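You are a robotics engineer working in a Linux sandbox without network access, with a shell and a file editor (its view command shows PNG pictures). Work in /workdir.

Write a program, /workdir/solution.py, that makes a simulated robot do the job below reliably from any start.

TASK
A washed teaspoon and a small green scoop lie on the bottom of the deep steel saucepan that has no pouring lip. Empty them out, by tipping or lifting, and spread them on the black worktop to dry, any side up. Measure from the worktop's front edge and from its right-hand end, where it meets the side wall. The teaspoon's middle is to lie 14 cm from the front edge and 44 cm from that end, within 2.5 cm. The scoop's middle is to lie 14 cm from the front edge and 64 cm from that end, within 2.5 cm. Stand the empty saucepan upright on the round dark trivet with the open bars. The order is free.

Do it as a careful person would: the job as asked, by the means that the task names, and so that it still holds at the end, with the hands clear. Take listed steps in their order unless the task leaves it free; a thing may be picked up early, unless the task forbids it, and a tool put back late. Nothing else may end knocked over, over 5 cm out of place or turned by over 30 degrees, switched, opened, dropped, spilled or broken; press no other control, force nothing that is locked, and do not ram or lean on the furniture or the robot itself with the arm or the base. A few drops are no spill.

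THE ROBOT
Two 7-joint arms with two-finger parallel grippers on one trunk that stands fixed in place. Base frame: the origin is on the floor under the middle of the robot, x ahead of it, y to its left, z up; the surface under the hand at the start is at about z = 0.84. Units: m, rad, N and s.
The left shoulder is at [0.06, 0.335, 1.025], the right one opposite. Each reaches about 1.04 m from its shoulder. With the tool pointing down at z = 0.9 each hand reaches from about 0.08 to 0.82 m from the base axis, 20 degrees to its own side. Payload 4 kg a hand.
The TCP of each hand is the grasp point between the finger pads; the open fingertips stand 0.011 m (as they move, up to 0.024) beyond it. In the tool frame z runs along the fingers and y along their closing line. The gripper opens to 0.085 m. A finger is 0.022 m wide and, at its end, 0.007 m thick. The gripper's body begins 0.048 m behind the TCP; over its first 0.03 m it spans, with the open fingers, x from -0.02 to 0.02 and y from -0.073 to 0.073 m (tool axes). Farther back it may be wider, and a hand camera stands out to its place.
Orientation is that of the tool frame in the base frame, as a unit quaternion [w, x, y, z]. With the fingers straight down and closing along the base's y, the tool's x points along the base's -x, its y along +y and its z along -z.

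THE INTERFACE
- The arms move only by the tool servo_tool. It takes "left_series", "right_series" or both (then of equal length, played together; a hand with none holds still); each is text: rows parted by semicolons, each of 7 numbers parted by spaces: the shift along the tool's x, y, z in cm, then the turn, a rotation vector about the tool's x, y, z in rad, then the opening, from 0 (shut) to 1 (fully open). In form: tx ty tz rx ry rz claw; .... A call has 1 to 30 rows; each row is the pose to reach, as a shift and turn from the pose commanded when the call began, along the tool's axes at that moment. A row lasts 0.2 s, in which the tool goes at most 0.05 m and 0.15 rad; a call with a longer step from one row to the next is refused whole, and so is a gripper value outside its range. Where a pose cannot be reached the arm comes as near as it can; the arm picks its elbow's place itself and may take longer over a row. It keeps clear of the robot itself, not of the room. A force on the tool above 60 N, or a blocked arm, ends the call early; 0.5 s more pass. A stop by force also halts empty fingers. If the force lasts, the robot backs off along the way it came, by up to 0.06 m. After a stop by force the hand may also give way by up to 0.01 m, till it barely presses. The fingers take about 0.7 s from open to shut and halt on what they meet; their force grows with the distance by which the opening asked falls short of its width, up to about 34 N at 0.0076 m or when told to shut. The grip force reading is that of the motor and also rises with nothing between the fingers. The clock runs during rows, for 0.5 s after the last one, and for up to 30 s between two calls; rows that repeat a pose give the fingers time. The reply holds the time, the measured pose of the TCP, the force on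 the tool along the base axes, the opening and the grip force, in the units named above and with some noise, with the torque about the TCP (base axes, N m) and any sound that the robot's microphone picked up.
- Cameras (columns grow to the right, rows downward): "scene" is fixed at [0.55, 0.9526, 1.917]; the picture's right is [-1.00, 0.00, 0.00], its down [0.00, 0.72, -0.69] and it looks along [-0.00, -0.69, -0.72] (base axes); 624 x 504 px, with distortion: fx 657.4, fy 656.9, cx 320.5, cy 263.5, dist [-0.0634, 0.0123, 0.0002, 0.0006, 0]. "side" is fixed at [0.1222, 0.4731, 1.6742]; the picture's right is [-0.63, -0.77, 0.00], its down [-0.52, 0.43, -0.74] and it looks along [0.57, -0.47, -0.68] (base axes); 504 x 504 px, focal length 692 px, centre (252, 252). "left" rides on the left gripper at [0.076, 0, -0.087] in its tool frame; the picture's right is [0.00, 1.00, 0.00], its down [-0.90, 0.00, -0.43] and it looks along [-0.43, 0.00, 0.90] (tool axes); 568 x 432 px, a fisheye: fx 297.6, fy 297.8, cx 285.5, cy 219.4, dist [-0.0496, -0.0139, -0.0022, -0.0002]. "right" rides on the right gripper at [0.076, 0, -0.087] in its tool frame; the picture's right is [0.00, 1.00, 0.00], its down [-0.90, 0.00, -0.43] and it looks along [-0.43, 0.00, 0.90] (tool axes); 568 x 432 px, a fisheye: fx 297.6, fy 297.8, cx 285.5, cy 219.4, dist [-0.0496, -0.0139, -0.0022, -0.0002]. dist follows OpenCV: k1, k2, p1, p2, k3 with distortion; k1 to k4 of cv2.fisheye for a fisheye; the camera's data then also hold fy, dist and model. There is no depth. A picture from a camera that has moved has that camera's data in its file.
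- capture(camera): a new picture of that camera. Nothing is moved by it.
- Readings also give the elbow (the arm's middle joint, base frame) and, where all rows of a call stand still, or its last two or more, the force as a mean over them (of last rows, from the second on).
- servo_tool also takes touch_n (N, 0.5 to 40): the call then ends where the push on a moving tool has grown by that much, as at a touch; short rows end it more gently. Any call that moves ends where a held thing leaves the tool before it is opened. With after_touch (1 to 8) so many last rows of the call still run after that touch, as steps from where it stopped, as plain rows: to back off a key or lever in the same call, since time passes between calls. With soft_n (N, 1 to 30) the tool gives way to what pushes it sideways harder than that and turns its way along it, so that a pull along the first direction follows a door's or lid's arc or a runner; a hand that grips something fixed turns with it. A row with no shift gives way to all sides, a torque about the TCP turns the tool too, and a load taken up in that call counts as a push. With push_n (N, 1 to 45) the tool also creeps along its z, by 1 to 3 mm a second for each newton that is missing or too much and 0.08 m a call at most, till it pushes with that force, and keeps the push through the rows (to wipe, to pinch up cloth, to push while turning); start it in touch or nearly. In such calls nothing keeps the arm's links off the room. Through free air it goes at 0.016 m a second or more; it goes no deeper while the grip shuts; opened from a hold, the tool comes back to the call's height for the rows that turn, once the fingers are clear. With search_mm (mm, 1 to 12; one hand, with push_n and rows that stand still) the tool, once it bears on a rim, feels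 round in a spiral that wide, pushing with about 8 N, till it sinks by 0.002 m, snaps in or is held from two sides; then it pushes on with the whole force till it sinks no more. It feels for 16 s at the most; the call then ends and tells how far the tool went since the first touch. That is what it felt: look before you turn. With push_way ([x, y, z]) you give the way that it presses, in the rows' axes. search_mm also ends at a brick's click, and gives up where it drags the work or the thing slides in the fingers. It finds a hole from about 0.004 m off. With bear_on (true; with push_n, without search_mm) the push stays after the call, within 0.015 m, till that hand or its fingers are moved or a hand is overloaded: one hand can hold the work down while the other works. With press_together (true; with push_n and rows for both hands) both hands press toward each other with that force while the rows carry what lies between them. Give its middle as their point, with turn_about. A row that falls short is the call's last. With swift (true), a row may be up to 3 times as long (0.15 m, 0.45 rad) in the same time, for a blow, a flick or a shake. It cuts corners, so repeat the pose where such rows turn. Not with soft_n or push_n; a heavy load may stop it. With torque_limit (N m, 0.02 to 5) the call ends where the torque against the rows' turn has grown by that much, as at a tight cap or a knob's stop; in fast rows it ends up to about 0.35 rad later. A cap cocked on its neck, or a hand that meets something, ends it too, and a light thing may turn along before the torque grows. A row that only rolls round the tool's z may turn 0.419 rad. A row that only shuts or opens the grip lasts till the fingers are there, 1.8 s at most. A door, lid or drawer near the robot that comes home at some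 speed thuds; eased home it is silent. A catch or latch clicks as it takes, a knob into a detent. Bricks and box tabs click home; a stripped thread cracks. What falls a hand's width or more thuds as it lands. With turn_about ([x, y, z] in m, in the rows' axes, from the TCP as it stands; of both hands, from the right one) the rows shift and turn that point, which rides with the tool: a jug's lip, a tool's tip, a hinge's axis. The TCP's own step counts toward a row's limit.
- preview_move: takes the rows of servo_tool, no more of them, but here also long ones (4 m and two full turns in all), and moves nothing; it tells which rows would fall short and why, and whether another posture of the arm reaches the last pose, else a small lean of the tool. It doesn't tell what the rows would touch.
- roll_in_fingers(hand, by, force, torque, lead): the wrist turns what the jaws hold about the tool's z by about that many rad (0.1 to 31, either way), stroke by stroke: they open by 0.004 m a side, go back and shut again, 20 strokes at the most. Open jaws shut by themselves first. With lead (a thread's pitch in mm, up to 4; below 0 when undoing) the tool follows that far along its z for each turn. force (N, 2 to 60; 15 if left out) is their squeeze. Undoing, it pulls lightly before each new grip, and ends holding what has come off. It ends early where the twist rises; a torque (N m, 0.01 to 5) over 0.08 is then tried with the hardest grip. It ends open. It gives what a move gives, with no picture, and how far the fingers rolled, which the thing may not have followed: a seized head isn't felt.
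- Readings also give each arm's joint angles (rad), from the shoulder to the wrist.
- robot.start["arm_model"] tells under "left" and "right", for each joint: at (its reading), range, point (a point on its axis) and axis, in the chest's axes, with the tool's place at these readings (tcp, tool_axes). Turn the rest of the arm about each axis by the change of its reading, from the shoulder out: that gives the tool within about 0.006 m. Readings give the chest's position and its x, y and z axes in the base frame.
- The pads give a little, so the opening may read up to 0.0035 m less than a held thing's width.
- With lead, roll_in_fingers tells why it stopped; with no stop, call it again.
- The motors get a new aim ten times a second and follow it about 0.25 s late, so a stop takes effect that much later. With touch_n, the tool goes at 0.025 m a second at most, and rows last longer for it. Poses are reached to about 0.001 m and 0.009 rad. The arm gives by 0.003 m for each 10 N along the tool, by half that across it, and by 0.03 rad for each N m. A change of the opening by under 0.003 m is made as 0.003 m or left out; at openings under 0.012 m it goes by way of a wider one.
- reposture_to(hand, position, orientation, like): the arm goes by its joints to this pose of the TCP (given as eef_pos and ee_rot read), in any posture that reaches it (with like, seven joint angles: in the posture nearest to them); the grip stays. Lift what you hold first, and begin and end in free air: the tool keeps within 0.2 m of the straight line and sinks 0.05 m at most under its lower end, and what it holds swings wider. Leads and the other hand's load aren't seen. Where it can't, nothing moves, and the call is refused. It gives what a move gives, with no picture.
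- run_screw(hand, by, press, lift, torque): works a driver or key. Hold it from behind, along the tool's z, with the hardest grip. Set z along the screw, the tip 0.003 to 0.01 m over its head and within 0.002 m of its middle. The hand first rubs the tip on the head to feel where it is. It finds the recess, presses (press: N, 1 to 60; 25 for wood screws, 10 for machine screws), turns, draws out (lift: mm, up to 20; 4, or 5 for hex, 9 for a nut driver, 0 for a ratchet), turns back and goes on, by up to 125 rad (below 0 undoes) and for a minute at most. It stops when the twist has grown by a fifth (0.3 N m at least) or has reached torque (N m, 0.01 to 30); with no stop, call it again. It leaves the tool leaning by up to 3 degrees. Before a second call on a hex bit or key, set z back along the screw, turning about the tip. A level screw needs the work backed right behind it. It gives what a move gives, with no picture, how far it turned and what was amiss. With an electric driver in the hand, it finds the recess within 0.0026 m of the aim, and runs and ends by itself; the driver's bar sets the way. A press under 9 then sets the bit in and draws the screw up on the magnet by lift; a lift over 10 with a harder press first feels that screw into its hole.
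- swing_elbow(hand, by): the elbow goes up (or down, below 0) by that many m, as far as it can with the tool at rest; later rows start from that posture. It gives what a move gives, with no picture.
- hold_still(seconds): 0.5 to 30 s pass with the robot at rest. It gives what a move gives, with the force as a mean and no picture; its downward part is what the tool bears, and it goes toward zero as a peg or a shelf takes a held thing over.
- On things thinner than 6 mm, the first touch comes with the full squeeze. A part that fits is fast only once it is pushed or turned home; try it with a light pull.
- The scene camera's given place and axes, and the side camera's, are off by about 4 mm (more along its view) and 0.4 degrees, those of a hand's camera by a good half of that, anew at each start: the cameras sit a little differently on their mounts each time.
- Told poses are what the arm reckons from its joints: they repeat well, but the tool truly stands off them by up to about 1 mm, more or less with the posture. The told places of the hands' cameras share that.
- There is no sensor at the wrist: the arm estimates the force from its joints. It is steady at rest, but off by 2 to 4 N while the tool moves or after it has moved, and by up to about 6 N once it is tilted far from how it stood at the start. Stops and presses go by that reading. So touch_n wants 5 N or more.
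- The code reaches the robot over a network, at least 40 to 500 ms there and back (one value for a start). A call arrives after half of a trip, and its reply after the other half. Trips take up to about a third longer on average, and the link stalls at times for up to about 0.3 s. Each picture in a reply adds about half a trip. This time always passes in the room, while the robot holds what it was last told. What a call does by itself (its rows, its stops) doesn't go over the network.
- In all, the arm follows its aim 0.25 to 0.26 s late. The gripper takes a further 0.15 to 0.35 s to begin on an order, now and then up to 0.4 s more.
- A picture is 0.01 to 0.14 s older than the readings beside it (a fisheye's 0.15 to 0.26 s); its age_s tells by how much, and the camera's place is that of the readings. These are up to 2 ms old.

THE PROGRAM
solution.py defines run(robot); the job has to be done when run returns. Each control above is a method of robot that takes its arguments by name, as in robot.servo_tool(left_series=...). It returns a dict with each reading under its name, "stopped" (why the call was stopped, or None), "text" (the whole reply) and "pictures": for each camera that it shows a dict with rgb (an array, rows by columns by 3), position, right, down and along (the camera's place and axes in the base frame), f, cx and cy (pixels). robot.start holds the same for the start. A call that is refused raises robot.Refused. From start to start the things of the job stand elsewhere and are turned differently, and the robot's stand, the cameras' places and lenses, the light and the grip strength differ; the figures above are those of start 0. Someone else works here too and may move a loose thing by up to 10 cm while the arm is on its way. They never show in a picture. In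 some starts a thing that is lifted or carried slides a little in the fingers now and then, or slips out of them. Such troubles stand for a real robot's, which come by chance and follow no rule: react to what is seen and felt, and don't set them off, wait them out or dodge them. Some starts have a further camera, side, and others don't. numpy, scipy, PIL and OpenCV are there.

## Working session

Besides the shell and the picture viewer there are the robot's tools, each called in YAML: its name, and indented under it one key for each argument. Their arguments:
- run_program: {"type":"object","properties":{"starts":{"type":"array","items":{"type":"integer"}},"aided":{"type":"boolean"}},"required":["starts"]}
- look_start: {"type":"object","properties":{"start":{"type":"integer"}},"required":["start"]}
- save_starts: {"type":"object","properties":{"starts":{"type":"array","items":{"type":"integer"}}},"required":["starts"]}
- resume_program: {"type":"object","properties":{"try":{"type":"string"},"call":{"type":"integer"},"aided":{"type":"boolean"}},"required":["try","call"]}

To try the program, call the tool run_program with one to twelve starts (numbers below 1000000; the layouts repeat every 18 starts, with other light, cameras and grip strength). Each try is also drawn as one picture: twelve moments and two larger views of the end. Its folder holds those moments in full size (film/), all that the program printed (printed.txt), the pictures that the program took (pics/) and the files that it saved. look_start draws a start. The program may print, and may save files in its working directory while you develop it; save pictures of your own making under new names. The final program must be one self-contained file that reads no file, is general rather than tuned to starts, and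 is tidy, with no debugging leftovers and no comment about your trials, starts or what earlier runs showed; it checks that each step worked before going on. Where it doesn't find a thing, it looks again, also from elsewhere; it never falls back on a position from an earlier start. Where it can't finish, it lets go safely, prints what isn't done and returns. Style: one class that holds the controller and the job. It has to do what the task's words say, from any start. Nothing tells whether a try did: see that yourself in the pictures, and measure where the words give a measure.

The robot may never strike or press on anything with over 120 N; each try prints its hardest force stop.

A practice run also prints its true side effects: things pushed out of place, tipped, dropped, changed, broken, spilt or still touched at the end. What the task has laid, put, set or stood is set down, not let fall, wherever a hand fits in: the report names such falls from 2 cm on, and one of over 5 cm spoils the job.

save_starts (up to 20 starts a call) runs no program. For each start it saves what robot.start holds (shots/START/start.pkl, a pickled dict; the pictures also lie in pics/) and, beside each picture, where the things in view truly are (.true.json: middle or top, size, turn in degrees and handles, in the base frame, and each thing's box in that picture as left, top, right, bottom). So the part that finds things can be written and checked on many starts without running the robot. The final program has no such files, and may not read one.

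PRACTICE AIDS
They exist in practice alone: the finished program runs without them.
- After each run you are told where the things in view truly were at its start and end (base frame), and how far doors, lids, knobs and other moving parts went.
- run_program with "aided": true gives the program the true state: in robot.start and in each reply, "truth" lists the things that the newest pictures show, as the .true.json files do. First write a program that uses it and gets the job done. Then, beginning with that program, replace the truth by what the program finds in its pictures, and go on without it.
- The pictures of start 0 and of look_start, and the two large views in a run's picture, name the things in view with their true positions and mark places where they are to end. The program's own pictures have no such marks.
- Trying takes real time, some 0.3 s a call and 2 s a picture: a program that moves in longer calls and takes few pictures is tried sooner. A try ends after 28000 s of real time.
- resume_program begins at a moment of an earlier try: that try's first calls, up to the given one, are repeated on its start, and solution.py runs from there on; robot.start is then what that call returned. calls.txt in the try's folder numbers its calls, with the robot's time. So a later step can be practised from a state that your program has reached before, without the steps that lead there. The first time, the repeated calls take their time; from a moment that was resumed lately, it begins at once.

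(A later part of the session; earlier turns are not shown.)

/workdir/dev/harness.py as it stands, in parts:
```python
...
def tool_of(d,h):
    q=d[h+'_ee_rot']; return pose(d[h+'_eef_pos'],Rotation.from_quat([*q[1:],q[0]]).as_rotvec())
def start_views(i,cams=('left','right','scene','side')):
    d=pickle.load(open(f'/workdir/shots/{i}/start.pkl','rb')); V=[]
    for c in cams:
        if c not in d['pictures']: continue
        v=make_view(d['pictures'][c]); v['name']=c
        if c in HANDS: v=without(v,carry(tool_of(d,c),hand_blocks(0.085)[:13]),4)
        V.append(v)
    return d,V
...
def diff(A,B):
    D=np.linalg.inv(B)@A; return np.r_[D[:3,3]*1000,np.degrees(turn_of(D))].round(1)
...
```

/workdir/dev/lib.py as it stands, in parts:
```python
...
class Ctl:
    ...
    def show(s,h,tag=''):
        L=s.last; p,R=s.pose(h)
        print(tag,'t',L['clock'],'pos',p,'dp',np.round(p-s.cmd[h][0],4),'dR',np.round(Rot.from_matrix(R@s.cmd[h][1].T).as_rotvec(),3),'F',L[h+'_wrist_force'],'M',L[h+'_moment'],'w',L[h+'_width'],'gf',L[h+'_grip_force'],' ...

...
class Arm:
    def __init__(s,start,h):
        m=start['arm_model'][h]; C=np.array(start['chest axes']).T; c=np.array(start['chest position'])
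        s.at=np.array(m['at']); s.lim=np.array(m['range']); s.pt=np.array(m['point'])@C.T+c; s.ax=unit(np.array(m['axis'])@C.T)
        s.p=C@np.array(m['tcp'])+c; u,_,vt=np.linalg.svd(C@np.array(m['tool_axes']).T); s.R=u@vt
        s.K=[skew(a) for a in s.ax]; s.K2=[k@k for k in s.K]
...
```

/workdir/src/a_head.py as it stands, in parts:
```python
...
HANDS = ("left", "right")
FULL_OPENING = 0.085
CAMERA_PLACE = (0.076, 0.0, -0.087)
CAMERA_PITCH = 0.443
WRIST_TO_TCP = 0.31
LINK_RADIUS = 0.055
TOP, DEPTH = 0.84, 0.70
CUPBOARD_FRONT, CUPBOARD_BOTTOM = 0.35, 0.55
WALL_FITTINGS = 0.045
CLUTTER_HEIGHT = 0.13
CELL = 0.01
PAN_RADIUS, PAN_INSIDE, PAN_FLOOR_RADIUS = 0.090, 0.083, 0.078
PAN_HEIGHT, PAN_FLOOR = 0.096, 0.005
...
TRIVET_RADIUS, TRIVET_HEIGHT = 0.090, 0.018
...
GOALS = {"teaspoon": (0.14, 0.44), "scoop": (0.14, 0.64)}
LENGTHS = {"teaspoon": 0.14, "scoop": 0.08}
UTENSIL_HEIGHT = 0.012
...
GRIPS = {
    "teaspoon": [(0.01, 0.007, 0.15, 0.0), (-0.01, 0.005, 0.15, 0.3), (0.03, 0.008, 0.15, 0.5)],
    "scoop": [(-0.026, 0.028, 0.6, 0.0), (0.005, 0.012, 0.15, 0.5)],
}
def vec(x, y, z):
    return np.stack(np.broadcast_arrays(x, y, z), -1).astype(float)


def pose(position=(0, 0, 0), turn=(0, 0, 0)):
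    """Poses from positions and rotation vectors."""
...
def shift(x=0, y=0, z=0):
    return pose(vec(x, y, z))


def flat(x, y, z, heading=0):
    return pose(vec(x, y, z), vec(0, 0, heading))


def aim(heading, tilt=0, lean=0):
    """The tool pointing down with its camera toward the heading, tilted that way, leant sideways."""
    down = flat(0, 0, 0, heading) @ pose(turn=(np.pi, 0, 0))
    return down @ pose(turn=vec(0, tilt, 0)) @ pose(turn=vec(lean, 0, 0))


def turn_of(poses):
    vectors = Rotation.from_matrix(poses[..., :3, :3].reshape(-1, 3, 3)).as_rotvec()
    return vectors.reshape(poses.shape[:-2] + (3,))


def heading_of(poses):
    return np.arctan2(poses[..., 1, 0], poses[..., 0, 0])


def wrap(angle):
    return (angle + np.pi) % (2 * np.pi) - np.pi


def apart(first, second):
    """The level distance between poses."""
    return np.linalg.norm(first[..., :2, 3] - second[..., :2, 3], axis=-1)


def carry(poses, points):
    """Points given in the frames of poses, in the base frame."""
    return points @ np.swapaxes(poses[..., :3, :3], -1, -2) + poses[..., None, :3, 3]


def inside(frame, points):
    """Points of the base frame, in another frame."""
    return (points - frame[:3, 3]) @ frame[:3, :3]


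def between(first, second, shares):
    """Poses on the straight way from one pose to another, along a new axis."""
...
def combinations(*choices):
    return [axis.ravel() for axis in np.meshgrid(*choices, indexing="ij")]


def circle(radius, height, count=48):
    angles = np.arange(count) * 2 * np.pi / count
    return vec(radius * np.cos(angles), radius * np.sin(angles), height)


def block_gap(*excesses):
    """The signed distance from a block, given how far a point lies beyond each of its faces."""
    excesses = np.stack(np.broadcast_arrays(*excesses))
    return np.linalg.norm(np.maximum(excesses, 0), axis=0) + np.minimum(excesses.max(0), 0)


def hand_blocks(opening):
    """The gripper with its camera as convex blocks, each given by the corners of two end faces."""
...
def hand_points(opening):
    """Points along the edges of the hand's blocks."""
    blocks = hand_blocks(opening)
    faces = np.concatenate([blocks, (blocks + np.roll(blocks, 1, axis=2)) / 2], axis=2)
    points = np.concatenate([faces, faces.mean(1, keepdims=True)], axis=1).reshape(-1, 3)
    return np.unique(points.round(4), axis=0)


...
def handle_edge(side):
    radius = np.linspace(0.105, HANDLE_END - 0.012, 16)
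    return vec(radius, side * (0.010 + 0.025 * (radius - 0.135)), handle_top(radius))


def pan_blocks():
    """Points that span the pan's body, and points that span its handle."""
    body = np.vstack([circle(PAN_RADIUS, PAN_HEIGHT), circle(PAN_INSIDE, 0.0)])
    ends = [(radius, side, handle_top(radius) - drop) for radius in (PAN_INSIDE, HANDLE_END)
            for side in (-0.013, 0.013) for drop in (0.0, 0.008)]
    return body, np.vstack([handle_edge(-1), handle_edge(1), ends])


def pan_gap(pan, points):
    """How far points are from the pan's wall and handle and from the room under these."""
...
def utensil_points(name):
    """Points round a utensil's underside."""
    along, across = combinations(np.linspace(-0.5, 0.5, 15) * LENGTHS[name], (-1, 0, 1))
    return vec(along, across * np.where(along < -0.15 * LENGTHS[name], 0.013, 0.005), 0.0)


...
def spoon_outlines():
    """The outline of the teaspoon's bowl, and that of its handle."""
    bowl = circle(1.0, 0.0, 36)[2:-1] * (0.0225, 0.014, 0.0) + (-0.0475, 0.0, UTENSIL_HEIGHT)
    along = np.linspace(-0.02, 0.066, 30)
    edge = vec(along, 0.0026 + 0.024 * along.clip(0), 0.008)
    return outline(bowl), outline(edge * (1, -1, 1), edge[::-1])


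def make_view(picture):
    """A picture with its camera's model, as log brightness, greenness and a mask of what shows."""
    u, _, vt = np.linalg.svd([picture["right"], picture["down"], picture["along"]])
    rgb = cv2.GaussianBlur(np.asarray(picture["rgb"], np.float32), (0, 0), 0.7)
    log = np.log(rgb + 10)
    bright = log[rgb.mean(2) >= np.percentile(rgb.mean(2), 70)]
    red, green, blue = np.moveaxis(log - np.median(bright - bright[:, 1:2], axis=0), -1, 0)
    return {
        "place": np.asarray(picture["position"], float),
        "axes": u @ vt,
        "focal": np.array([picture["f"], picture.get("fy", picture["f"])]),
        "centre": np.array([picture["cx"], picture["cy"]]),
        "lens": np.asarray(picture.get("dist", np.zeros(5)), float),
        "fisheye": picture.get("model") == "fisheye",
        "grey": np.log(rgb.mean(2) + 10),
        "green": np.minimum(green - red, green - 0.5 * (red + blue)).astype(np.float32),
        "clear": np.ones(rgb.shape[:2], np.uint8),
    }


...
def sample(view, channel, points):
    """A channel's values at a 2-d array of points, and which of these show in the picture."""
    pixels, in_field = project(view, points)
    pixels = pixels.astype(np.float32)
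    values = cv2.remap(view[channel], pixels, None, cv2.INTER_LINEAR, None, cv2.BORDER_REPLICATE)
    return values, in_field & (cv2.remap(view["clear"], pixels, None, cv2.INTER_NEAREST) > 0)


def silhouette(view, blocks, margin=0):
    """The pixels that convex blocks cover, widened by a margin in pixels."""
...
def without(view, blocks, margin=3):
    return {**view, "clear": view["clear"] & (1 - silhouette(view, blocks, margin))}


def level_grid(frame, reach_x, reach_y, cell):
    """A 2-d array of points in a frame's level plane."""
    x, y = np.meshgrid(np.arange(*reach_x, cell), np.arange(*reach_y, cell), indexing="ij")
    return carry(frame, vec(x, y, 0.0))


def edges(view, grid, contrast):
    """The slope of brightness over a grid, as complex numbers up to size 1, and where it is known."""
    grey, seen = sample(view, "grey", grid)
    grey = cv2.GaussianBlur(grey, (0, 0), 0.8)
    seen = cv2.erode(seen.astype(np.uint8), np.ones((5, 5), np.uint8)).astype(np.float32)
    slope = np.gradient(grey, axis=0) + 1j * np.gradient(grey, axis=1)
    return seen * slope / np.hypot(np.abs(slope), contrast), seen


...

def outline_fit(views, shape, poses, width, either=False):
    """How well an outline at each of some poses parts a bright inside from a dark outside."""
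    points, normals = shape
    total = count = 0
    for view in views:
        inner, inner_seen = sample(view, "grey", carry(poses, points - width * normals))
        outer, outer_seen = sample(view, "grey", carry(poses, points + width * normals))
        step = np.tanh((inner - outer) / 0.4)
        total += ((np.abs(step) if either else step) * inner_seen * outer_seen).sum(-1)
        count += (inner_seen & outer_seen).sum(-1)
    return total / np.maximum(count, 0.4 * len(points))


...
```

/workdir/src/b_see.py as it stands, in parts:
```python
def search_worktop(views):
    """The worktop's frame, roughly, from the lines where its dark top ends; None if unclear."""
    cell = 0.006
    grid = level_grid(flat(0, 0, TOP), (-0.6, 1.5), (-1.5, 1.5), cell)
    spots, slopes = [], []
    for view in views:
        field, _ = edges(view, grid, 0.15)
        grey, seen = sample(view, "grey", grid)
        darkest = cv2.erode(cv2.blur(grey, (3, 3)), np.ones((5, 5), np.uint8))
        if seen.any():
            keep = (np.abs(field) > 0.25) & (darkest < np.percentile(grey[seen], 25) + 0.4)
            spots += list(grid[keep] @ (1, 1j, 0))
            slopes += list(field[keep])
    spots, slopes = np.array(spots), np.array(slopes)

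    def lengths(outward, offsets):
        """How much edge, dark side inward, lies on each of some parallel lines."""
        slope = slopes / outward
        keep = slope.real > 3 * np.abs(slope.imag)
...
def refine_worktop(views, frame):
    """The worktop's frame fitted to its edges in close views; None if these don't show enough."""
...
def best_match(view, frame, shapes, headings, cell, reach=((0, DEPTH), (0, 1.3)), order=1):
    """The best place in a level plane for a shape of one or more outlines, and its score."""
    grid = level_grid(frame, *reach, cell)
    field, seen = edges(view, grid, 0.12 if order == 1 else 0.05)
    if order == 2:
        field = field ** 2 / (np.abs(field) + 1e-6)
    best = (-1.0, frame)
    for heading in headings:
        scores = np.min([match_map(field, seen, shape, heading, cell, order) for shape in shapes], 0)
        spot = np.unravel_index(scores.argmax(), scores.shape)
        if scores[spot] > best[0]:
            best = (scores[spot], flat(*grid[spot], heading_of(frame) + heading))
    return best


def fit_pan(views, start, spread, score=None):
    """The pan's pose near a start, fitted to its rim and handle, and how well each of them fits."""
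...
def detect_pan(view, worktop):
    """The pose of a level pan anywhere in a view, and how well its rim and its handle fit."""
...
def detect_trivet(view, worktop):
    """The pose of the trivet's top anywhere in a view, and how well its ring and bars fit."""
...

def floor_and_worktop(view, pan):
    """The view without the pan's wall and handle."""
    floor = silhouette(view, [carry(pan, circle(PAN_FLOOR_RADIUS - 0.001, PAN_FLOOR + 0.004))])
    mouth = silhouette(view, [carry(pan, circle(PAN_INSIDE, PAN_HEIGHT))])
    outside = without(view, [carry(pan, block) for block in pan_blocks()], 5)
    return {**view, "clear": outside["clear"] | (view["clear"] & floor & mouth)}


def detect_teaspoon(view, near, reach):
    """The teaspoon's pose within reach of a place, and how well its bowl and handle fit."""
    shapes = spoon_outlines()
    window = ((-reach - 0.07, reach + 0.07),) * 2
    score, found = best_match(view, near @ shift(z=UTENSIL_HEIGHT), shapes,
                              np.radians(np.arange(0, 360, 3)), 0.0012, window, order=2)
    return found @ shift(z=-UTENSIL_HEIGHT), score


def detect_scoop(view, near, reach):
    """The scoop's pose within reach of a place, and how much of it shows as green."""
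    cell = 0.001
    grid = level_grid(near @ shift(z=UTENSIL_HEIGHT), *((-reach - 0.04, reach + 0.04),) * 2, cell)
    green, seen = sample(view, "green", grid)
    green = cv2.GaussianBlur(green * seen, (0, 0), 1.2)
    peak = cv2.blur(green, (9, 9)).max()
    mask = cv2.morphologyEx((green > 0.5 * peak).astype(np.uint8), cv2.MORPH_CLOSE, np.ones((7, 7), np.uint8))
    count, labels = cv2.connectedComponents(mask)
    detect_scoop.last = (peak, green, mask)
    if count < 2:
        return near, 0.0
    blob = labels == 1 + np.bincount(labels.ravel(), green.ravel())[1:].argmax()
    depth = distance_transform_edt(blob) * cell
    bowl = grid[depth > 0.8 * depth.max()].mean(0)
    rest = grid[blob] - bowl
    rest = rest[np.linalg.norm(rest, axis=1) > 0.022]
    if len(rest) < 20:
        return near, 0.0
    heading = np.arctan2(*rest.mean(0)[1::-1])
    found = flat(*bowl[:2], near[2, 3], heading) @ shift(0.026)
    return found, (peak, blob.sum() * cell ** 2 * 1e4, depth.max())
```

View /tmp/a.png

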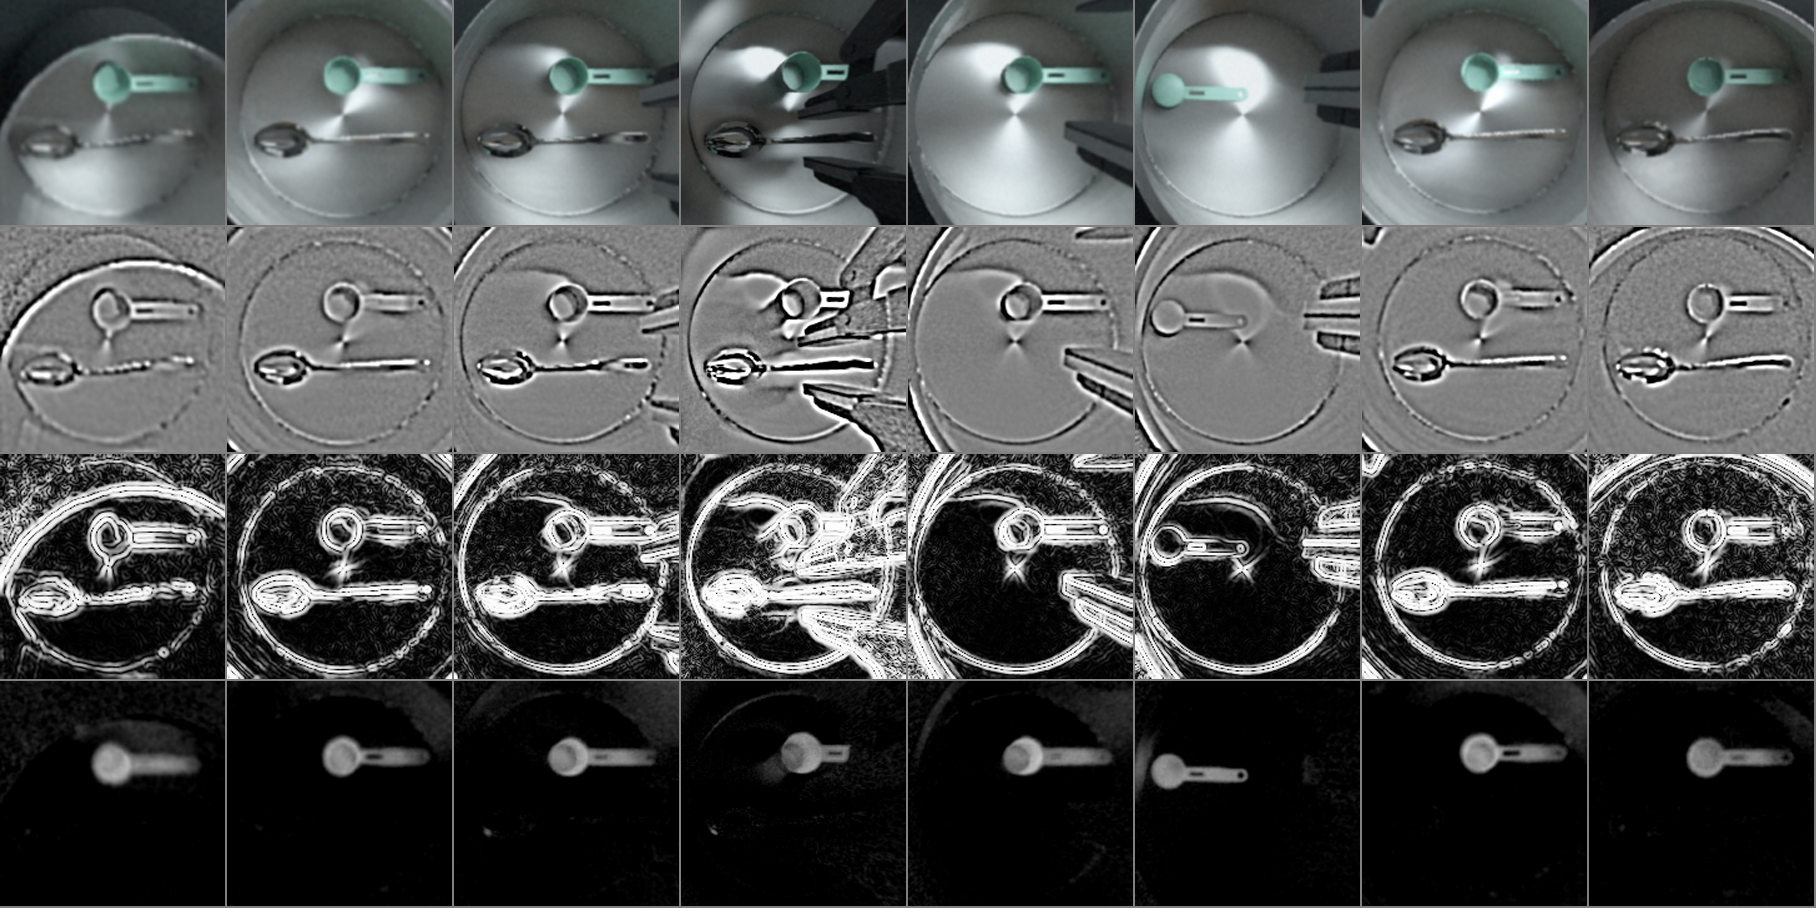

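```bash
cd /workdir && python3 - <<'E'
import re
s=open('src/a_head.py').read()
a=s.index('    log = np.log(rgb + 10)'); b=s.index('    return {\n        "place"')
s=s[:a]+'''    bright = rgb[rgb.mean(2) >= np.percentile(rgb.mean(2), 70)] + 1
    red, green, blue = np.moveaxis(rgb / np.median(bright / bright[:, 1:2], axis=0), -1, 0)
    greenness = np.minimum(green - red, 1.6 * green - 0.8 * (red + blue)) / np.sqrt(green + 20)
'''+s[b:]
s=s.replace('''np.minimum(green - red, green - 0.5 * (red + blue)).astype(np.float32)''','greenness.astype(np.float32)')
a=s.index('def edges('); b=s.index('def outline_fit')
s=s[:a]+'''def edges(view, grid):
    """The slope of brightness over a grid, as complex numbers up to size 1, and where it is known."""
    grey, seen = sample(view, "grey", grid)
    grey = cv2.GaussianBlur(grey, (0, 0), 0.8)
    seen = cv2.erode(seen.astype(np.uint8), np.ones((5, 5), np.uint8)).astype(np.float32)
    slope = np.gradient(grey, axis=0) + 1j * np.gradient(grey, axis=1)
    return seen * slope / np.hypot(np.abs(slope), 0.12), seen


def fine_lines(view, grid):
    """Like edges, but for sharp detail of either contrast: the slope's angle is doubled."""
    grey, seen = sample(view, "grey", grid)
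    detail = cv2.GaussianBlur(grey, (0, 0), 0.5) - cv2.GaussianBlur(grey, (0, 0), 2.0)
    seen = cv2.erode(seen.astype(np.uint8), np.ones((3, 3), np.uint8)).astype(np.float32)
    square = (np.gradient(detail, axis=0) + 1j * np.gradient(detail, axis=1)) ** 2
    real, imag, size = (cv2.GaussianBlur(part, (0, 0), 0.8)
                        for part in (square.real, square.imag, np.abs(square)))
    return seen * (real + 1j * imag) / (size + 0.025 ** 2), seen


def match_map(field, seen, shape, heading, cell, order):
    """For each grid cell, how well an outline put there follows a field's slopes, from -1 to 1."""
    turn = np.exp(1j * heading)
    places = shape[0] @ (1, 1j, 0) * turn / cell
    slopes = (shape[1] @ (-1, -1j, 0) * turn) ** order
    reach = int(np.abs(places).max()) + 2
    cells = tuple(np.round([places.real, places.imag]).astype(int) + reach)

    def gather(image, weights):
        kernel = np.zeros((2 * reach + 1,) * 2, np.float32)
        np.add.at(kernel, cells, weights)
        return cv2.filter2D(image.astype(np.float32), -1, kernel, borderType=cv2.BORDER_CONSTANT)

    total = gather(field.real, slopes.real) + gather(field.imag, slopes.imag)
    return total / np.maximum(gather(seen, 1.0), 0.6 * len(places))


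'''+s[b:]
s=s.replace('def outline_fit(views, shape, poses, width, either=False):','def outline_fit(views, shape, poses, width):').replace('((np.abs(step) if either else step) * inner_seen','(step * inner_seen')
open('src/a_head.py','w').write(s)
s=open('src/b_see.py').read()
s=s.replace('edges(view, grid, 0.15)','edges(view, grid)').replace('np.abs(field) > 0.25','np.abs(field) > 0.3')
s=s.replace('''    field, seen = edges(view, grid, 0.12 if order == 1 else 0.05)
    if order == 2:
        field = field ** 2 / (np.abs(field) + 1e-6)
''','''    field, seen = (edges if order == 1 else fine_lines)(view, grid)
''')
s=re.sub(r'    refine_worktop.last.*\n','',s)
s=s[:s.index('def floor_and_worktop')]+'''def floor_and_worktop(view, pan):
    """The view without the pan's wall and handle."""
    floor = silhouette(view, [carry(pan, circle(PAN_FLOOR_RADIUS + 0.001, PAN_FLOOR + UTENSIL_HEIGHT))])
    mouth = silhouette(view, [carry(pan, circle(PAN_INSIDE, PAN_HEIGHT))])
    outside = without(view, [carry(pan, block) for block in pan_blocks()], 5)
    return {**view, "clear": outside["clear"] | (view["clear"] & floor & mouth)}


def detect_teaspoon(view, near, reach):
    """The teaspoon's pose within reach of a place, and how well its bowl and handle fit."""
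    green = cv2.dilate((cv2.blur(view["green"], (5, 5)) > 1.0).astype(np.uint8), np.ones((9, 9), np.uint8))
    view = {**view, "clear": view["clear"] & (1 - green)}
    window = ((-reach - 0.07, reach + 0.07),) * 2
    score, found = best_match(view, near @ shift(z=UTENSIL_HEIGHT), spoon_outlines(),
                              np.radians(np.arange(0, 360, 3)), 0.0015, window, order=2)
    return found @ shift(z=-UTENSIL_HEIGHT), score


def detect_scoop(view, near, reach):
    """The scoop's pose within reach of a place, and how like it the greenest patch there is."""
    cell = 0.001
    grid = level_grid(near @ shift(z=UTENSIL_HEIGHT), *((-reach - 0.04, reach + 0.04),) * 2, cell)
    green, seen = sample(view, "green", grid)
    green = cv2.GaussianBlur(green * seen, (0, 0), 1.0)
    peak = cv2.blur(green, (9, 9)).max()
    mask = (green > 0.4 * peak).astype(np.uint8)
    count, labels = cv2.connectedComponents(cv2.morphologyEx(mask, cv2.MORPH_CLOSE, np.ones((7, 7), np.uint8)))
    if count < 2:
        return near, 0.0
    patch = labels == 1 + np.bincount(labels.ravel(), green.ravel())[1:].argmax()
    depth = distance_transform_edt(patch) * cell
    bowl = grid[depth > 0.8 * depth.max()].mean(0)
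    handle = grid[patch] - bowl
    length = np.linalg.norm(handle, axis=1)
    if not (0.007 < depth.max() < 0.02 and 0.03 < length.max() < 0.085):
        return near, 0.0
    heading = np.arctan2(*handle[length > 0.022].mean(0)[1::-1])
    return flat(*bowl[:2], near[2, 3], heading) @ shift(-GRIPS["scoop"][0][0]), min(peak / 2, 1.0)


def clutter_gaps(views, worktop, pan):
    """For a grid over the worktop, the distance to the nearest place where something else stands."""
    grid = level_grid(worktop, (-0.3, DEPTH), (0, 1.4), CELL)
    bare, covered = np.zeros((2, *grid.shape[:2]), bool)
    x, y, _ = np.moveaxis(inside(worktop, grid), -1, 0)
    for view in views:
        grey, seen = sample(without(view, [carry(pan, block) for block in pan_blocks()], 8), "grey", grid)
        seen &= (x > 0.01) & (x < DEPTH - 0.03) & (y > 0.03)
        if seen.any():
            dark = grey < np.median(grey[seen]) + 0.7
            bare |= seen & dark
            covered |= seen & ~dark
    taken = cv2.morphologyEx((covered & ~bare).astype(np.uint8), cv2.MORPH_OPEN, np.ones((3, 3), np.uint8))
    taken[-1, -1] = 1
    return (distance_transform_edt(1 - taken) - 1) * CELL
'''
open('src/b_see.py','w').write(s)
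E
cat > src/c_job.py <<'E'


class SaucepanJob:
    """Finds the things, plans the arms' moves, and does the job one checked step at a time."""

    def __init__(self, robot):
        self.robot = robot
        self.state = robot.start
        self.arms = {hand: self.read_arm(hand) for hand in HANDS}
        self.openings = {hand: min(self.width(hand), FULL_OPENING) for hand in HANDS}
        self.rests = {hand: self.joints(hand) for hand in HANDS}
        self.first_views = {hand: (self.tool(hand), self.view_of(hand, robot.start)) for hand in HANDS}
        self.random = np.random.default_rng(0)
        self.worktop = self.clutter = None
        self.places = {}
        self.done = set()
        self.mishaps = 0

    # Readings and the arms' geometry

    def tool(self, hand):
        w, x, y, z = self.state[hand + "_ee_rot"]
        return pose(self.state[hand + "_eef_pos"], Rotation.from_quat([x, y, z, w]).as_rotvec())

    def joints(self, hand):
        return np.array(self.state[hand + "_joint angles"], float)

    def width(self, hand):
        return float(self.state[hand + "_width"])

    def read_arm(self, hand):
        model = self.state["arm_model"][hand]
        axes = np.array(self.state["chest axes"])
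        chest = pose(self.state["chest position"], Rotation.from_matrix(axes.T).as_rotvec())
        tool = pose(model["tcp"], Rotation.from_matrix(np.transpose(model["tool_axes"])).as_rotvec())
        return {"at": np.array(model["at"]), "range": np.array(model["range"]), "tool": chest @ tool,
                "points": carry(chest, np.array(model["point"])), "axes": np.array(model["axis"]) @ axes}

    def chain(self, hand, joints):
        """The tool's pose and the joints' points and axes at given joint angles."""
        arm = self.arms[hand]
        turns = pose(arm["points"], arm["axes"] * (joints - arm["at"])[..., None]) @ pose(-arm["points"])
        total, points, axes = np.eye(4), [], []
        for index in range(7):
            total = total @ turns[..., index, :, :]
            points.append(total[..., :3, :3] @ arm["points"][index] + total[..., :3, 3])
            axes.append(total[..., :3, :3] @ arm["axes"][index])
        return total @ arm["tool"], np.stack(points, -2), np.stack(axes, -2)

    def solve(self, hand, joints, targets, rounds, freedom=1.0):
        """The joint angles that reach poses by the least motion, and by how much they miss."""
        for _ in range(rounds + 1):
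            reached = joints
            tool, points, axes = self.chain(hand, joints)
            error = np.concatenate([targets[..., :3, 3] - tool[..., :3, 3],
                                    turn_of(targets @ np.linalg.inv(tool))], -1)
            columns = np.concatenate([np.cross(axes, tool[..., None, :3, 3] - points), axes], -1)
            weighted = columns * np.reshape(freedom, (-1, 1))
            normal = np.swapaxes(columns, -1, -2) @ weighted + 1e-4 * np.eye(6)
            step = (weighted @ np.linalg.solve(normal, error[..., None]))[..., 0]
            joints = joints + step / np.maximum(np.abs(step).max(-1, keepdims=True) / 0.4, 1)
            joints[..., 3] = joints[..., 3].clip(0.05)
        return reached, np.abs(error).max(-1)

    def posture(self, hand, targets, elbow):
        """Elbow-up joint angles for poses, with the upper arm rolled by a given angle."""
        arm = self.arms[hand]
        wrists = targets[:, :3, 3] - WRIST_TO_TCP * targets[:, :3, 2] - arm["points"][1]
        joints = np.tile([0.0, 0.6, elbow, 1.2, 0.0, 1.0, 0.0], (len(targets), 1))
        joints[:, 0] = np.arctan2(wrists[:, 1], wrists[:, 0]) * np.sign(arm["axes"][0][2])
        joints[:, 6] = heading_of(np.linalg.inv(self.chain(hand, joints)[0]) @ targets)
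        return wrap(self.solve(hand, joints, targets, 12, (1, 1, 0, 1, 1, 1, 1))[0])

    def limbs(self, hand, joints):
        """The tool's pose, and points along the arm from the shoulder to the TCP."""
        tool, points, _ = self.chain(hand, joints)
        knots = np.concatenate([points[..., 1::2, :], tool[..., None, :3, 3]], -2)
        shares = np.linspace(0, 1, 6)[1:, None]
        line = knots[..., :-1, None, :] * (1 - shares) + knots[..., 1:, None, :] * shares
        return tool, line.reshape(*line.shape[:-3], -1, 3)

    # Free room

    def room_gap(self, points):
        """How far points are from the walls, the wall cupboards and other things on the worktop."""
        x, y, z = np.moveaxis(inside(self.worktop, points), -1, 0)
        rows = np.round((x + 0.3) / CELL).astype(int).clip(0, self.clutter.shape[0] - 1)
        columns = np.round(y / CELL).astype(int).clip(0, self.clutter.shape[1] - 1)
        return np.minimum.reduce([y - WALL_FITTINGS, DEPTH - x,
                                  block_gap(CUPBOARD_FRONT - x, CUPBOARD_BOTTOM - z),
                                  block_gap(self.clutter[rows, columns], z - CLUTTER_HEIGHT)])

    def arm_gap(self, hand, joints, other_joints):
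        """How far an arm and its hand are from the room, and the arm from the worktop and its fellow."""
        tool, line = self.limbs(hand, joints)
        other = self.limbs(HANDS[hand == "left"], other_joints)[1]
        links = line[..., :-2, :]
        return np.minimum.reduce([
            self.room_gap(links).min(-1) - LINK_RADIUS,
            links[..., 2].min(-1) - TOP - PAN_HEIGHT - LINK_RADIUS + 0.03,
            self.room_gap(carry(tool, hand_points(0.06)[::3])).min(-1),
            np.linalg.norm(line[..., None, :] - other, axis=-1).min((-1, -2)) - 0.17,
        ])

    def choose(self, paths, costs, allowed=None, batches=6):
        """The best of some tool paths that an arm can follow: its hand, index and joint angles."""
        costs = costs + self.random.random(len(costs)) * min(0.3 * self.mishaps, 1.0)
        wrists = paths[..., :3, 3] - WRIST_TO_TCP * paths[..., :3, 2]
        queues = {}
        for hand in HANDS:
            spans = np.linalg.norm(wrists - self.arms[hand]["points"][1], axis=-1)
            near = np.flatnonzero((spans.max(1) < 0.728) & (spans.min(1) > 0.27))
            queues[hand] = near[np.argsort(costs[near] + 5 * (spans[near].max(1) - 0.68).clip(0))]
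        for elbow in (0.0, 0.6, -0.6):
            for batch in range(batches):
                options = []
                for hand, queue in queues.items():
                    picks = queue[batch * 150:][:150]
                    if len(picks) and allowed:
                        picks = picks[allowed(picks)]
                    if len(picks):
                        joints, strain = self.follow(hand, self.posture(hand, paths[picks, 0], elbow), paths[picks])
                        way = np.abs(joints[:, 0] - self.joints(hand)).max(1)
                        total = costs[picks] + strain + 0.15 * way + 0.3 * self.is_out(HANDS[hand == "left"])
                        best = total.argmin()
                        options.append((total[best], hand, picks[best], joints[best, 0]))
                if options and min(options)[0] < np.inf:
                    return min(options)[1:]
        return None

    def follow(self, hand, joints, paths):
        """The joint angles along paths, and a cost for coming near limits: infinite if one is passed."""
        track, worst = [], 0
        for index in range(paths.shape[1]):
            joints, error = self.solve(hand, joints, paths[:, index], 4)
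            track.append(joints)
            worst = np.maximum(worst, error)
        track = np.stack(track, 1)
        low, high = self.arms[hand]["range"].T
        slack = np.minimum(track - low, high - track).min((1, 2))
        gap = self.arm_gap(hand, track, self.rests[HANDS[hand == "left"]]).min(1)
        swing = np.abs(np.diff(track, axis=1, prepend=track[:, :1])).max((1, 2))
        strain = 2 * (0.5 - slack).clip(0) + 15 * (0.05 - gap).clip(0) + 2 * (swing - 0.4).clip(0)
        return track, np.where((worst < 0.002) & (slack > 0.15) & (gap > 0.015) & (swing < 0.8), strain, np.inf)

    # Moves

    def is_out(self, hand):
        return np.abs(self.joints(hand) - self.rests[hand]).max() > 0.2

    def servo(self, hand, targets, **options):
        steps = np.linalg.inv(self.tool(hand)) @ targets
        claw = np.full((len(steps), 1), min(self.openings[hand] / FULL_OPENING, 1.0))
        rows = np.hstack([100 * steps[:, :3, 3], turn_of(steps), claw])
        series = "; ".join(" ".join(f"{number:.4f}" for number in row) for row in rows)
        self.state = self.robot.servo_tool(**{hand + "_series": series}, **options)

    def move(self, hand, targets, step=0.03, **options):
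        """Takes the tool through poses till something stops it; gives how far it stays from the last."""
        rows = [self.tool(hand)]
        for target in np.reshape(targets, (-1, 4, 4)):
            change = np.linalg.inv(rows[-1]) @ target
            size = max(np.linalg.norm(change[:3, 3]), np.linalg.norm(turn_of(change)) / 4)
            rows += list(between(rows[-1], target, np.linspace(0, 1, int(size / step) + 2)[1:]))
        for first in range(1, len(rows), 30):
            part = np.array(rows[first:first + 30])
            self.servo(hand, part, **options)
            if self.state["stopped"] or np.linalg.norm(self.tool(hand)[:3, 3] - part[-1, :3, 3]) > 0.012:
                break
        return np.linalg.norm(self.tool(hand)[:3, 3] - rows[-1][:3, 3])

    def go(self, hand, targets, step=0.03, **options):
        """A move that has to reach its end."""
        if self.move(hand, targets, step, **options) > 0.012 or self.state["stopped"]:
            raise RuntimeError(f"the {hand} hand stopped short ({self.state['stopped'] or 'out of reach'})")

    def grip(self, hand, opening):
        if abs(opening - self.openings[hand]) > 0.001:
            self.openings[hand] = opening
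            self.servo(hand, self.tool(hand)[None])

    def holds(self, hand):
        return self.openings[hand] == 0 and self.width(hand) > 0.001

    def reposture(self, hand, joints, splits=2):
        target = self.chain(hand, joints)[0]
        x, y, z, w = Rotation.from_matrix(target[:3, :3]).as_quat().tolist()
        try:
            self.state = self.robot.reposture_to(hand=hand, position=target[:3, 3].tolist(),
                                                 orientation=[w, x, y, z], like=joints.tolist())
        except self.robot.Refused:
            if not splits:
                raise
            self.reposture(hand, (self.joints(hand) + joints) / 2, splits - 1)
            self.reposture(hand, joints, splits - 1)
        if self.state["stopped"]:
            raise RuntimeError(f"the {hand} arm was stopped on its way ({self.state['stopped']})")

    def travel(self, hand, goal):
        """Takes an empty hand to a posture by the joints, over higher postures where it has to."""
        now = self.joints(hand)
        ends = np.array([now, goal])
        tools = self.chain(hand, ends)[0]
        inward = 0.12 * (self.arms[hand]["points"][1] - tools[:, :3, 3])
        rise, fall = self.solve(hand, ends, pose(inward * (1, 1, 0) + (0, 0, 0.08)) @ tools, 8)[0]
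        straight = self.solve(hand, ends, shift(z=0.05) @ tools, 8)[0]
        for stops in ([], [fall], [rise], [rise, fall], [straight[0], rise, fall, straight[1]],
                      [straight[0], rise, self.rests[hand], fall, straight[1]]):
            route = [now, *stops, goal]
            track = np.concatenate([np.linspace(*leg, 25) for leg in zip(route, route[1:])])
            points = carry(self.chain(hand, track)[0], hand_points(self.openings[hand]))
            gaps = [self.arm_gap(hand, track, self.joints(HANDS[hand == "left"])),
                    points[..., 2].min(1) - TOP - 0.04]
            if "pan" in self.places:
                gaps.append(pan_gap(self.places["pan"], points).min(1))
            if all(gap.min() > min(0.025, gap[0] - 0.002, gap[-1] - 0.002) for gap in gaps):
                for joints in route[1:]:
                    self.reposture(hand, joints)
                return
        raise RuntimeError(f"there is no free way for the {hand} arm")

    def park(self, hand):
        if self.is_out(hand):
            self.travel(hand, self.rests[hand])

    def bring(self, hand, joints, opening):
        """Gets the other arm out of the way and this one to a posture."""
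        self.park(HANDS[hand == "left"])
        self.travel(hand, joints)
        self.grip(hand, opening)

    def choose_rests(self):
        """Picks for each arm a folded posture, as far out to its own side as the room allows."""
        for hand, side in zip(HANDS, (1, -1)):
            headings = side * np.radians(np.arange(30, -31, -5))
            tools = flat(*self.arms[hand]["points"][1, :2], TOP + 0.31, headings) @ shift(0.31) @ aim(0)
            joints = self.posture(hand, tools, 0.0)
            gaps = self.arm_gap(hand, joints, self.rests[HANDS[hand == "left"]])
            self.rests[hand] = joints[np.minimum(gaps, 0.03).argmax()]

    def let_go(self):
        """Sets down whatever a hand holds, and lifts the hands clear."""
        for hand in HANDS:
            self.state = self.robot.hold_still(seconds=0.5)
            if self.holds(hand):
                height = self.tool(hand)[2, 3] - TOP
                self.move(hand, shift(z=-height) @ self.tool(hand), 0.003, touch_n=7)
                self.grip(hand, self.width(hand) + 0.02)
            height = self.tool(hand)[2, 3] - TOP
            if height < 0.14:
                self.move(hand, shift(z=0.15 - height) @ self.tool(hand), 0.005, touch_n=20)

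    # Looking

    def view_of(self, camera, reply):
        view = make_view(reply["pictures"][camera])
        if camera in HANDS:
            opening = np.clip(self.width(camera), 0, FULL_OPENING)
            view = without(view, carry(self.tool(camera), hand_blocks(opening)[:13]), 4)
        return view

    def snap(self, camera):
        return self.view_of(camera, self.robot.capture(camera=camera))

    def fixed_views(self):
        return [self.snap(camera) for camera in self.robot.start["pictures"] if camera not in HANDS]

    def look(self, target, points, distance, tried=(), slant=0.0):
        """A hand's view of some points from near a given slant, and from a place not yet tried."""
        headings, slants = combinations(np.radians(np.arange(0, 360, 15)), np.radians(np.arange(-10, 51, 10)))
        tools = aim(headings, slants + CAMERA_PITCH - 0.17)
        eyes = target - distance * aim(headings, slants)[:, :3, 2]
        tools[:, :3, 3] = eyes - tools[:, :3, :3] @ CAMERA_PLACE
        first_tool, first_view = self.first_views["left"]
        shown = sample(first_view, "grey", carry(first_tool @ np.linalg.inv(tools), points))[1].mean(1)
        costs = 2 * np.abs(slants - slant) + 4 * (1 - shown)
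        for view in tried:
            costs += 3 * (np.linalg.norm(eyes - view["place"], axis=1) < 0.09)
        plan = self.choose(tools[:, None], costs)
        if plan is None:
            raise RuntimeError("no hand can get a view of the place")
        self.bring(plan[0], plan[2], FULL_OPENING)
        return self.snap(plan[0])

    def detect(self, name, view, near=None, reach=0.09):
        """The pose of a thing in a view, or None, and whether the view leaves no doubt about it."""
        if name == "pan":
            found, rim, handle = detect_pan(view, self.worktop)
            return (found if rim > 0.65 else None), rim > 0.8 and handle > 0.6
        if "pan" in self.places:
            view = floor_and_worktop(view, self.places["pan"])
        if name == "trivet":
            found, score = detect_trivet(view, self.worktop)
            return (found if score > 0.35 else None), score > 0.55
        floor = self.places["pan"][2, 3] + PAN_FLOOR if self.in_pan(near) else TOP
        detector = detect_teaspoon if name == "teaspoon" else detect_scoop
        found, score = detector(view, flat(*near[:2, 3], floor), reach)
        found[2, 3] = self.places["pan"][2, 3] + PAN_FLOOR if self.in_pan(found) else TOP
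        return (found if score > 0.35 else None), score > 0.45

    def in_pan(self, place):
        return apart(place, self.places["pan"]) < PAN_INSIDE

    def find(self, name, hints=()):
        """Finds a thing from close above: where it was, at hinted places, then all over the worktop."""
        spots = [self.worktop @ shift(x, y) for x, y in ((0.3, 0.65), (0.45, 0.35), (0.15, 0.35), (0.5, 0.7),
                                                         (0.15, 0.7), (0.3, 0.95), (0.3, 0.15))]
        known = [self.places[name]] * 2 if name in self.places else []
        queue = [*known[:1], *hints, *known[1:], *spots]
        points = {"pan": np.vstack([circle(PAN_RADIUS, PAN_HEIGHT, 12), handle_edge(1)[:8]]),
                  "trivet": circle(TRIVET_RADIUS, 0.0, 12)}.get(name, circle(0.07, 0.0, 12))
        tried = []
        while queue and len(tried) < 14:
            spot = queue.pop(0)
            try:
                view = self.look(spot[:3, 3], carry(spot, points), 0.30 if name == "pan" else 0.26, tried)
            except RuntimeError:
                self.let_go()
                continue
            tried.append(view)
            found, sure = self.detect(name, view, spot, 0.16)
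            if found is not None and sure and apart(found, spot) < 0.06:
                self.places[name] = found
                return view
            if found is not None and sum(apart(found, pose(old["place"])) < 0.15 for old in tried) < 3:
                queue.insert(0, found)
        raise RuntimeError(f"the {name} was not found")

    def survey(self):
        """Finds the worktop, the pan and the trivet, and maps what else stands about."""
        close = [view for _, view in self.first_views.values()]
        fixed = [self.view_of(camera, self.robot.start) for camera in self.robot.start["pictures"]
                 if camera not in HANDS]
        for _ in range(4):
            self.worktop = search_worktop(close + fixed)
            if self.worktop is not None:
                break
            for hand in HANDS:
                roll = -np.sign(self.joints(hand)[6]) * 1.2
                self.go(hand, shift(z=0.02) @ self.tool(hand) @ flat(0, 0, 0, roll))
            close += [self.snap(hand) for hand in HANDS]
            fixed = self.fixed_views()
        else:
            raise RuntimeError("the worktop's edges were not found")
        for name in ("pan", "trivet"):
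            sightings = [self.detect(name, view) for view in fixed + close]
            for found, _ in sorted(sightings, key=lambda sighting: not sighting[1]):
                if found is not None:
                    self.places.setdefault(name, found)
        self.clutter = clutter_gaps([], self.worktop, None)
        self.choose_rests()
        for x, y in ((0.12, 0.3), (0.2, 0.25), (0.12, 0.55), (0.3, 0.3)):
            spot = self.worktop @ shift(x, y)
            close.append(self.look(spot[:3, 3], carry(spot, circle(0.15, 0.0, 12)), 0.4))
            refined = refine_worktop(close, self.worktop)
            if refined is not None:
                self.worktop = refined
                break
        else:
            raise RuntimeError("the worktop's edges could not be measured")
        close += [self.find("trivet"), self.find("pan")]
        self.clutter = clutter_gaps(close, self.worktop, self.places["pan"])
        return close[-1]

    def check_pan(self, hand):
        """Makes sure, from where a hand is, that the pan has not been moved; gives the view."""
        view = self.snap(hand)
        found, rim, _ = fit_pan([view], self.places["pan"], (0.004, 0.004, 0.004, 0, 0, 0.02))
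        if rim < 0.5 or apart(found, self.places["pan"]) > 0.012:
            raise RuntimeError("the pan is no longer where it was")
        return view

    # The utensils

    def goal(self, name):
        return self.worktop @ shift(*GOALS[name])

    def note_if_laid(self, name):
        place = self.places[name]
        laid = apart(place, self.goal(name)) < 0.012 and not self.in_pan(place)
        (self.done.add if laid else self.done.discard)(name)

    def grasps(self, name):
        """The ways to take a utensil past the pan's wall: tool poses in its frame, openings, widths, costs."""
        place, pan = self.places[name], self.places["pan"]
        others = [carry(self.places[other], utensil_points(other)) for other in GOALS
                  if other != name and other in self.places]
        found = []
        for along, width, skew, price in GRIPS[name]:
            for offset in (0.0, -0.006, 0.006, -0.012, 0.012):
                opening = width + 0.018 + 2 * abs(offset)
                flip, twist, tilt, lean = combinations((0, np.pi), np.linspace(-skew, skew, 5 if skew > 0.3 else 3),
                                                       np.radians(np.arange(-36, 37, 6)), np.radians(np.arange(-24, 25, 6)))
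                holds = flat(along, 0, 0.008, flip + twist) @ shift(y=offset) @ aim(0, tilt, lean)
                points, shut = hand_points(opening), hand_points(width)
                lowest = np.minimum(*(carry(holds, part)[..., 2].min(1) for part in (points, shut)))
                holds = holds @ shift(z=(lowest - 0.001) / -holds[:, 2, 2])
                tips = carry(holds, vec(0, 0, shut[:, 2].max())[None])[:, 0, 2]
                placed = carry(place @ holds, points)
                gaps = pan_gap(pan, placed).min(1)
                costs = (price + 0.6 * np.abs(tilt) + 1.5 * np.abs(lean) + 0.6 * np.abs(twist)
                         + 25 * abs(offset) + 150 * (0.011 - gaps).clip(0))
                for other in others:
                    nearest = np.linalg.norm(placed[:, points[:, 2] > 0.015, None] - other, axis=-1).min((1, 2))
                    costs += 150 * (0.012 - nearest).clip(0)
                keep = (gaps > 0.005) & (tips < 0.007 + width / 6)
                found += [(hold, opening, width, cost) for hold, cost in zip(holds[keep], costs[keep])]
        return sorted(found, key=lambda grasp: grasp[-1])[:2000]

    def plan_fetch(self, name, grasps, pan, batches=6):
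        """A plan to lay a utensil at its goal with the pan standing at a given pose, or None."""
        place = self.places[name]
        if self.in_pan(place):
            place = pan @ np.linalg.inv(self.places["pan"]) @ place
        turns, lifts = combinations(np.radians(np.arange(-90, 91, 30)), (0.03, PAN_HEIGHT + 0.015))
        goals = flat(*self.goal(name)[:3, 3], heading_of(place) + turns)
        high = shift(z=PAN_HEIGHT + 0.015)
        across = between(shift(z=lifts) @ place, shift(z=lifts + place[2, 3] - TOP) @ goals, np.linspace(0, 1, 8))
        starts = np.broadcast_to([high @ place, place], (len(goals), 2, 4, 4))
        ways = np.concatenate([starts, across, goals[:, None], (high @ goals)[:, None]], axis=1)
        gaps = pan_gap(pan, carry(ways[:, 2:], utensil_points(name))).min(2)
        free = np.flatnonzero(gaps.min(1) > np.minimum(0.008, gaps[:, 0] - 0.001))
        if not grasps or not len(free):
            return None
        grasp, way = combinations(np.arange(len(grasps)), free)
        holds, openings, widths, costs = map(np.array, zip(*grasps))
        paths = ways[way] @ holds[grasp, None]

        def clears_pan(picks):
            return pan_gap(pan, carry(paths[picks, 3:], hand_points(0.05))).min((1, 2)) > 0.008

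        plan = self.choose(paths, costs[grasp] + 0.3 * np.abs(turns[way]) + 4 * lifts[way], clears_pan, batches)
        if plan is None:
            return None
        hand, index, joints = plan
        return hand, joints, paths[index], openings[grasp[index]], widths[grasp[index]]

    def fetch(self, name, hand, joints, path, opening, width):
        """Picks a utensil up, lays it at its goal and looks where it lies."""
        above, grasp, *across, goal, away = path
        self.bring(hand, joints, opening)
        if self.in_pan(self.places[name]):
            found, sure = self.detect(name, self.check_pan(hand), self.places["pan"])
            if sure and apart(found, self.places[name]) > 0.02:
                raise RuntimeError(f"the {name} is no longer where it was")
        self.go(hand, [above, shift(z=0.006) @ grasp], 0.005, touch_n=8)
        self.move(hand, shift(z=-0.005) @ grasp, 0.0015, touch_n=6)
        floor = self.tool(hand)[2, 3]
        self.go(hand, shift(z=0.005) @ self.tool(hand))
        self.go(hand, shift(z=floor + 0.002 - grasp[2, 3]) @ grasp)
        self.grip(hand, 0.0)
        if not (self.holds(hand) and width / 2 - 0.003 < self.width(hand) < width + 0.008):
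            self.grip(hand, opening)
            raise RuntimeError(f"the fingers missed the {name}")
        self.go(hand, across[0], 0.015)
        self.go(hand, [*across[1:], shift(z=0.015) @ goal], 0.025)
        if not self.holds(hand):
            raise RuntimeError(f"the {name} slipped out")
        self.move(hand, shift(z=-0.005) @ goal, 0.002, touch_n=6)
        self.grip(hand, opening)
        self.places[name] = self.goal(name)
        self.go(hand, [shift(z=0.02) @ goal, away], 0.02)
        self.find(name, [self.places["pan"]])
        self.note_if_laid(name)

    # The pan

    def pan_ways(self, pan, ends, lift):
        """Pan poses from over its place, down, up, across at a height, down on the ends and up again."""
        sag = PAN_INSIDE * np.linalg.norm(pan[:2, 2])
        start = shift(z=max(TOP + lift + sag - pan[2, 3], 0.012)) @ pan
        stops = shift(z=TOP + lift - ends[:, 2, 3]) @ ends
        across = between(start, stops, np.linspace(0, 1, 10))
        starts = np.broadcast_to([shift(z=0.07) @ pan, pan], (len(ends), 2, 4, 4))
        ways = np.concatenate([starts, across, ends[:, None], (shift(z=0.07) @ ends)[:, None]], axis=1)
        gaps = self.room_gap(carry(ways[:, 1:-1], np.vstack(pan_blocks()))).min(2)
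        return ways, gaps.min(1) > np.minimum(0.004, gaps[:, 0] - 0.002)

    def plan_carry(self, pan, batches=6):
        """A plan to take the pan by its handle from a given pose to the trivet, or None."""
        turns = np.radians(np.arange(-120, 121, 8))
        ends = flat(*self.places["trivet"][:3, 3], heading_of(pan) + turns)
        ways, free = self.pan_ways(pan, ends, TRIVET_HEIGHT + 0.016)
        paths = ways[free] @ HANDLE_HOLD
        plan = self.choose(paths, 0.3 * np.abs(turns[free]), batches=batches)
        return plan and (plan[0], plan[2], paths[plan[1]])

    def carry_pan(self, hand, joints, path):
        """Carries the pan by its handle and stands it on the trivet."""
        above, grasp, *across, end, away = path
        self.bring(hand, joints, 0.065)
        self.check_pan(hand)
        self.go(hand, [above, grasp], 0.005, touch_n=8)
        self.check_pan(hand)
        self.grip(hand, 0.0)
        if not 0.014 < self.width(hand) < 0.03:
            self.grip(hand, 0.065)
            raise RuntimeError("the fingers missed the pan's handle")
        self.go(hand, across[0], 0.006)
        for target in across[1:]:
            pass
        pans = np.array(across) @ np.linalg.inv(HANDLE_HOLD)
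        pause = max(np.sum(apart(pans, self.places["trivet"]) > 0.16), 1)
        self.go(hand, across[:pause], 0.012)
        self.places["pan"] = self.tool(hand) @ np.linalg.inv(HANDLE_HOLD)
        view = self.snap(hand)
        self.go(hand, across[pause:], 0.012)
        view = self.snap(hand)
        if not self.holds(hand):
            raise RuntimeError("the pan slipped out")
        self.move(hand, shift(z=-0.005) @ end, 0.0015, touch_n=7)
        self.places["pan"] = end @ np.linalg.inv(HANDLE_HOLD)
        self.grip(hand, 0.065)
        self.go(hand, away, 0.015)

    def plan_turn(self, serves):
        """A plan to move the pan by its rim, if possible to a pose for which serves finds a plan."""
        pan, trivet = self.places["pan"], self.places["trivet"]
        angle, side, tilt = combinations(np.radians(np.arange(50, 311, 20)), (-1, 1), np.radians([-12, 0, 12]))
        holds = flat(0, 0, 0, angle) @ shift(*RIM_HOLD) @ aim(side * np.pi / 2, tilt)
        x, y, turns = combinations((-0.04, 0, 0.05), (-0.06, 0, 0.06), np.radians(np.arange(-175, 176, 14)))
        spots = carry(self.worktop, inside(self.worktop, pan[:3, 3]) + vec(x, y, 0))
        ends = flat(spots[:, 0], spots[:, 1], TOP, heading_of(pan) + turns)
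        ways, free = self.pan_ways(pan, ends, 0.022 + TRIVET_HEIGHT * (apart(pan, trivet) < 0.19))
        free &= (apart(ends, trivet) > 0.2) & (inside(self.worktop, spots)[:, 0] > 0.13)
        for name, length in LENGTHS.items():
            free &= apart(ends, self.goal(name)) > PAN_RADIUS + length / 2 + 0.02
            if not self.in_pan(self.places[name]):
                free &= apart(ends, self.places[name]) > PAN_RADIUS + length / 2 + 0.02
        # The handle is to point at the shoulder of the arm that will carry the pan to the trivet.
        shoulder = min((arm["points"][1] for arm in self.arms.values()),
                       key=lambda point: apart(pose(point), trivet))
        bearing = np.arctan2(*(shoulder - spots).T[1::-1])
        costs = np.abs(wrap(heading_of(ends) - bearing)) + 6 * np.hypot(x, y) + 0.1 * np.abs(turns)
        plans = []
        for index in np.flatnonzero(free)[np.argsort(costs[free])]:
            paths = ways[index] @ holds[:, None]
            plan = self.choose(paths, np.abs(np.sin(angle)) + 2 * np.abs(tilt))
            if plan:
                plans.append((plan[0], plan[2], paths[plan[1]], ends[index]))
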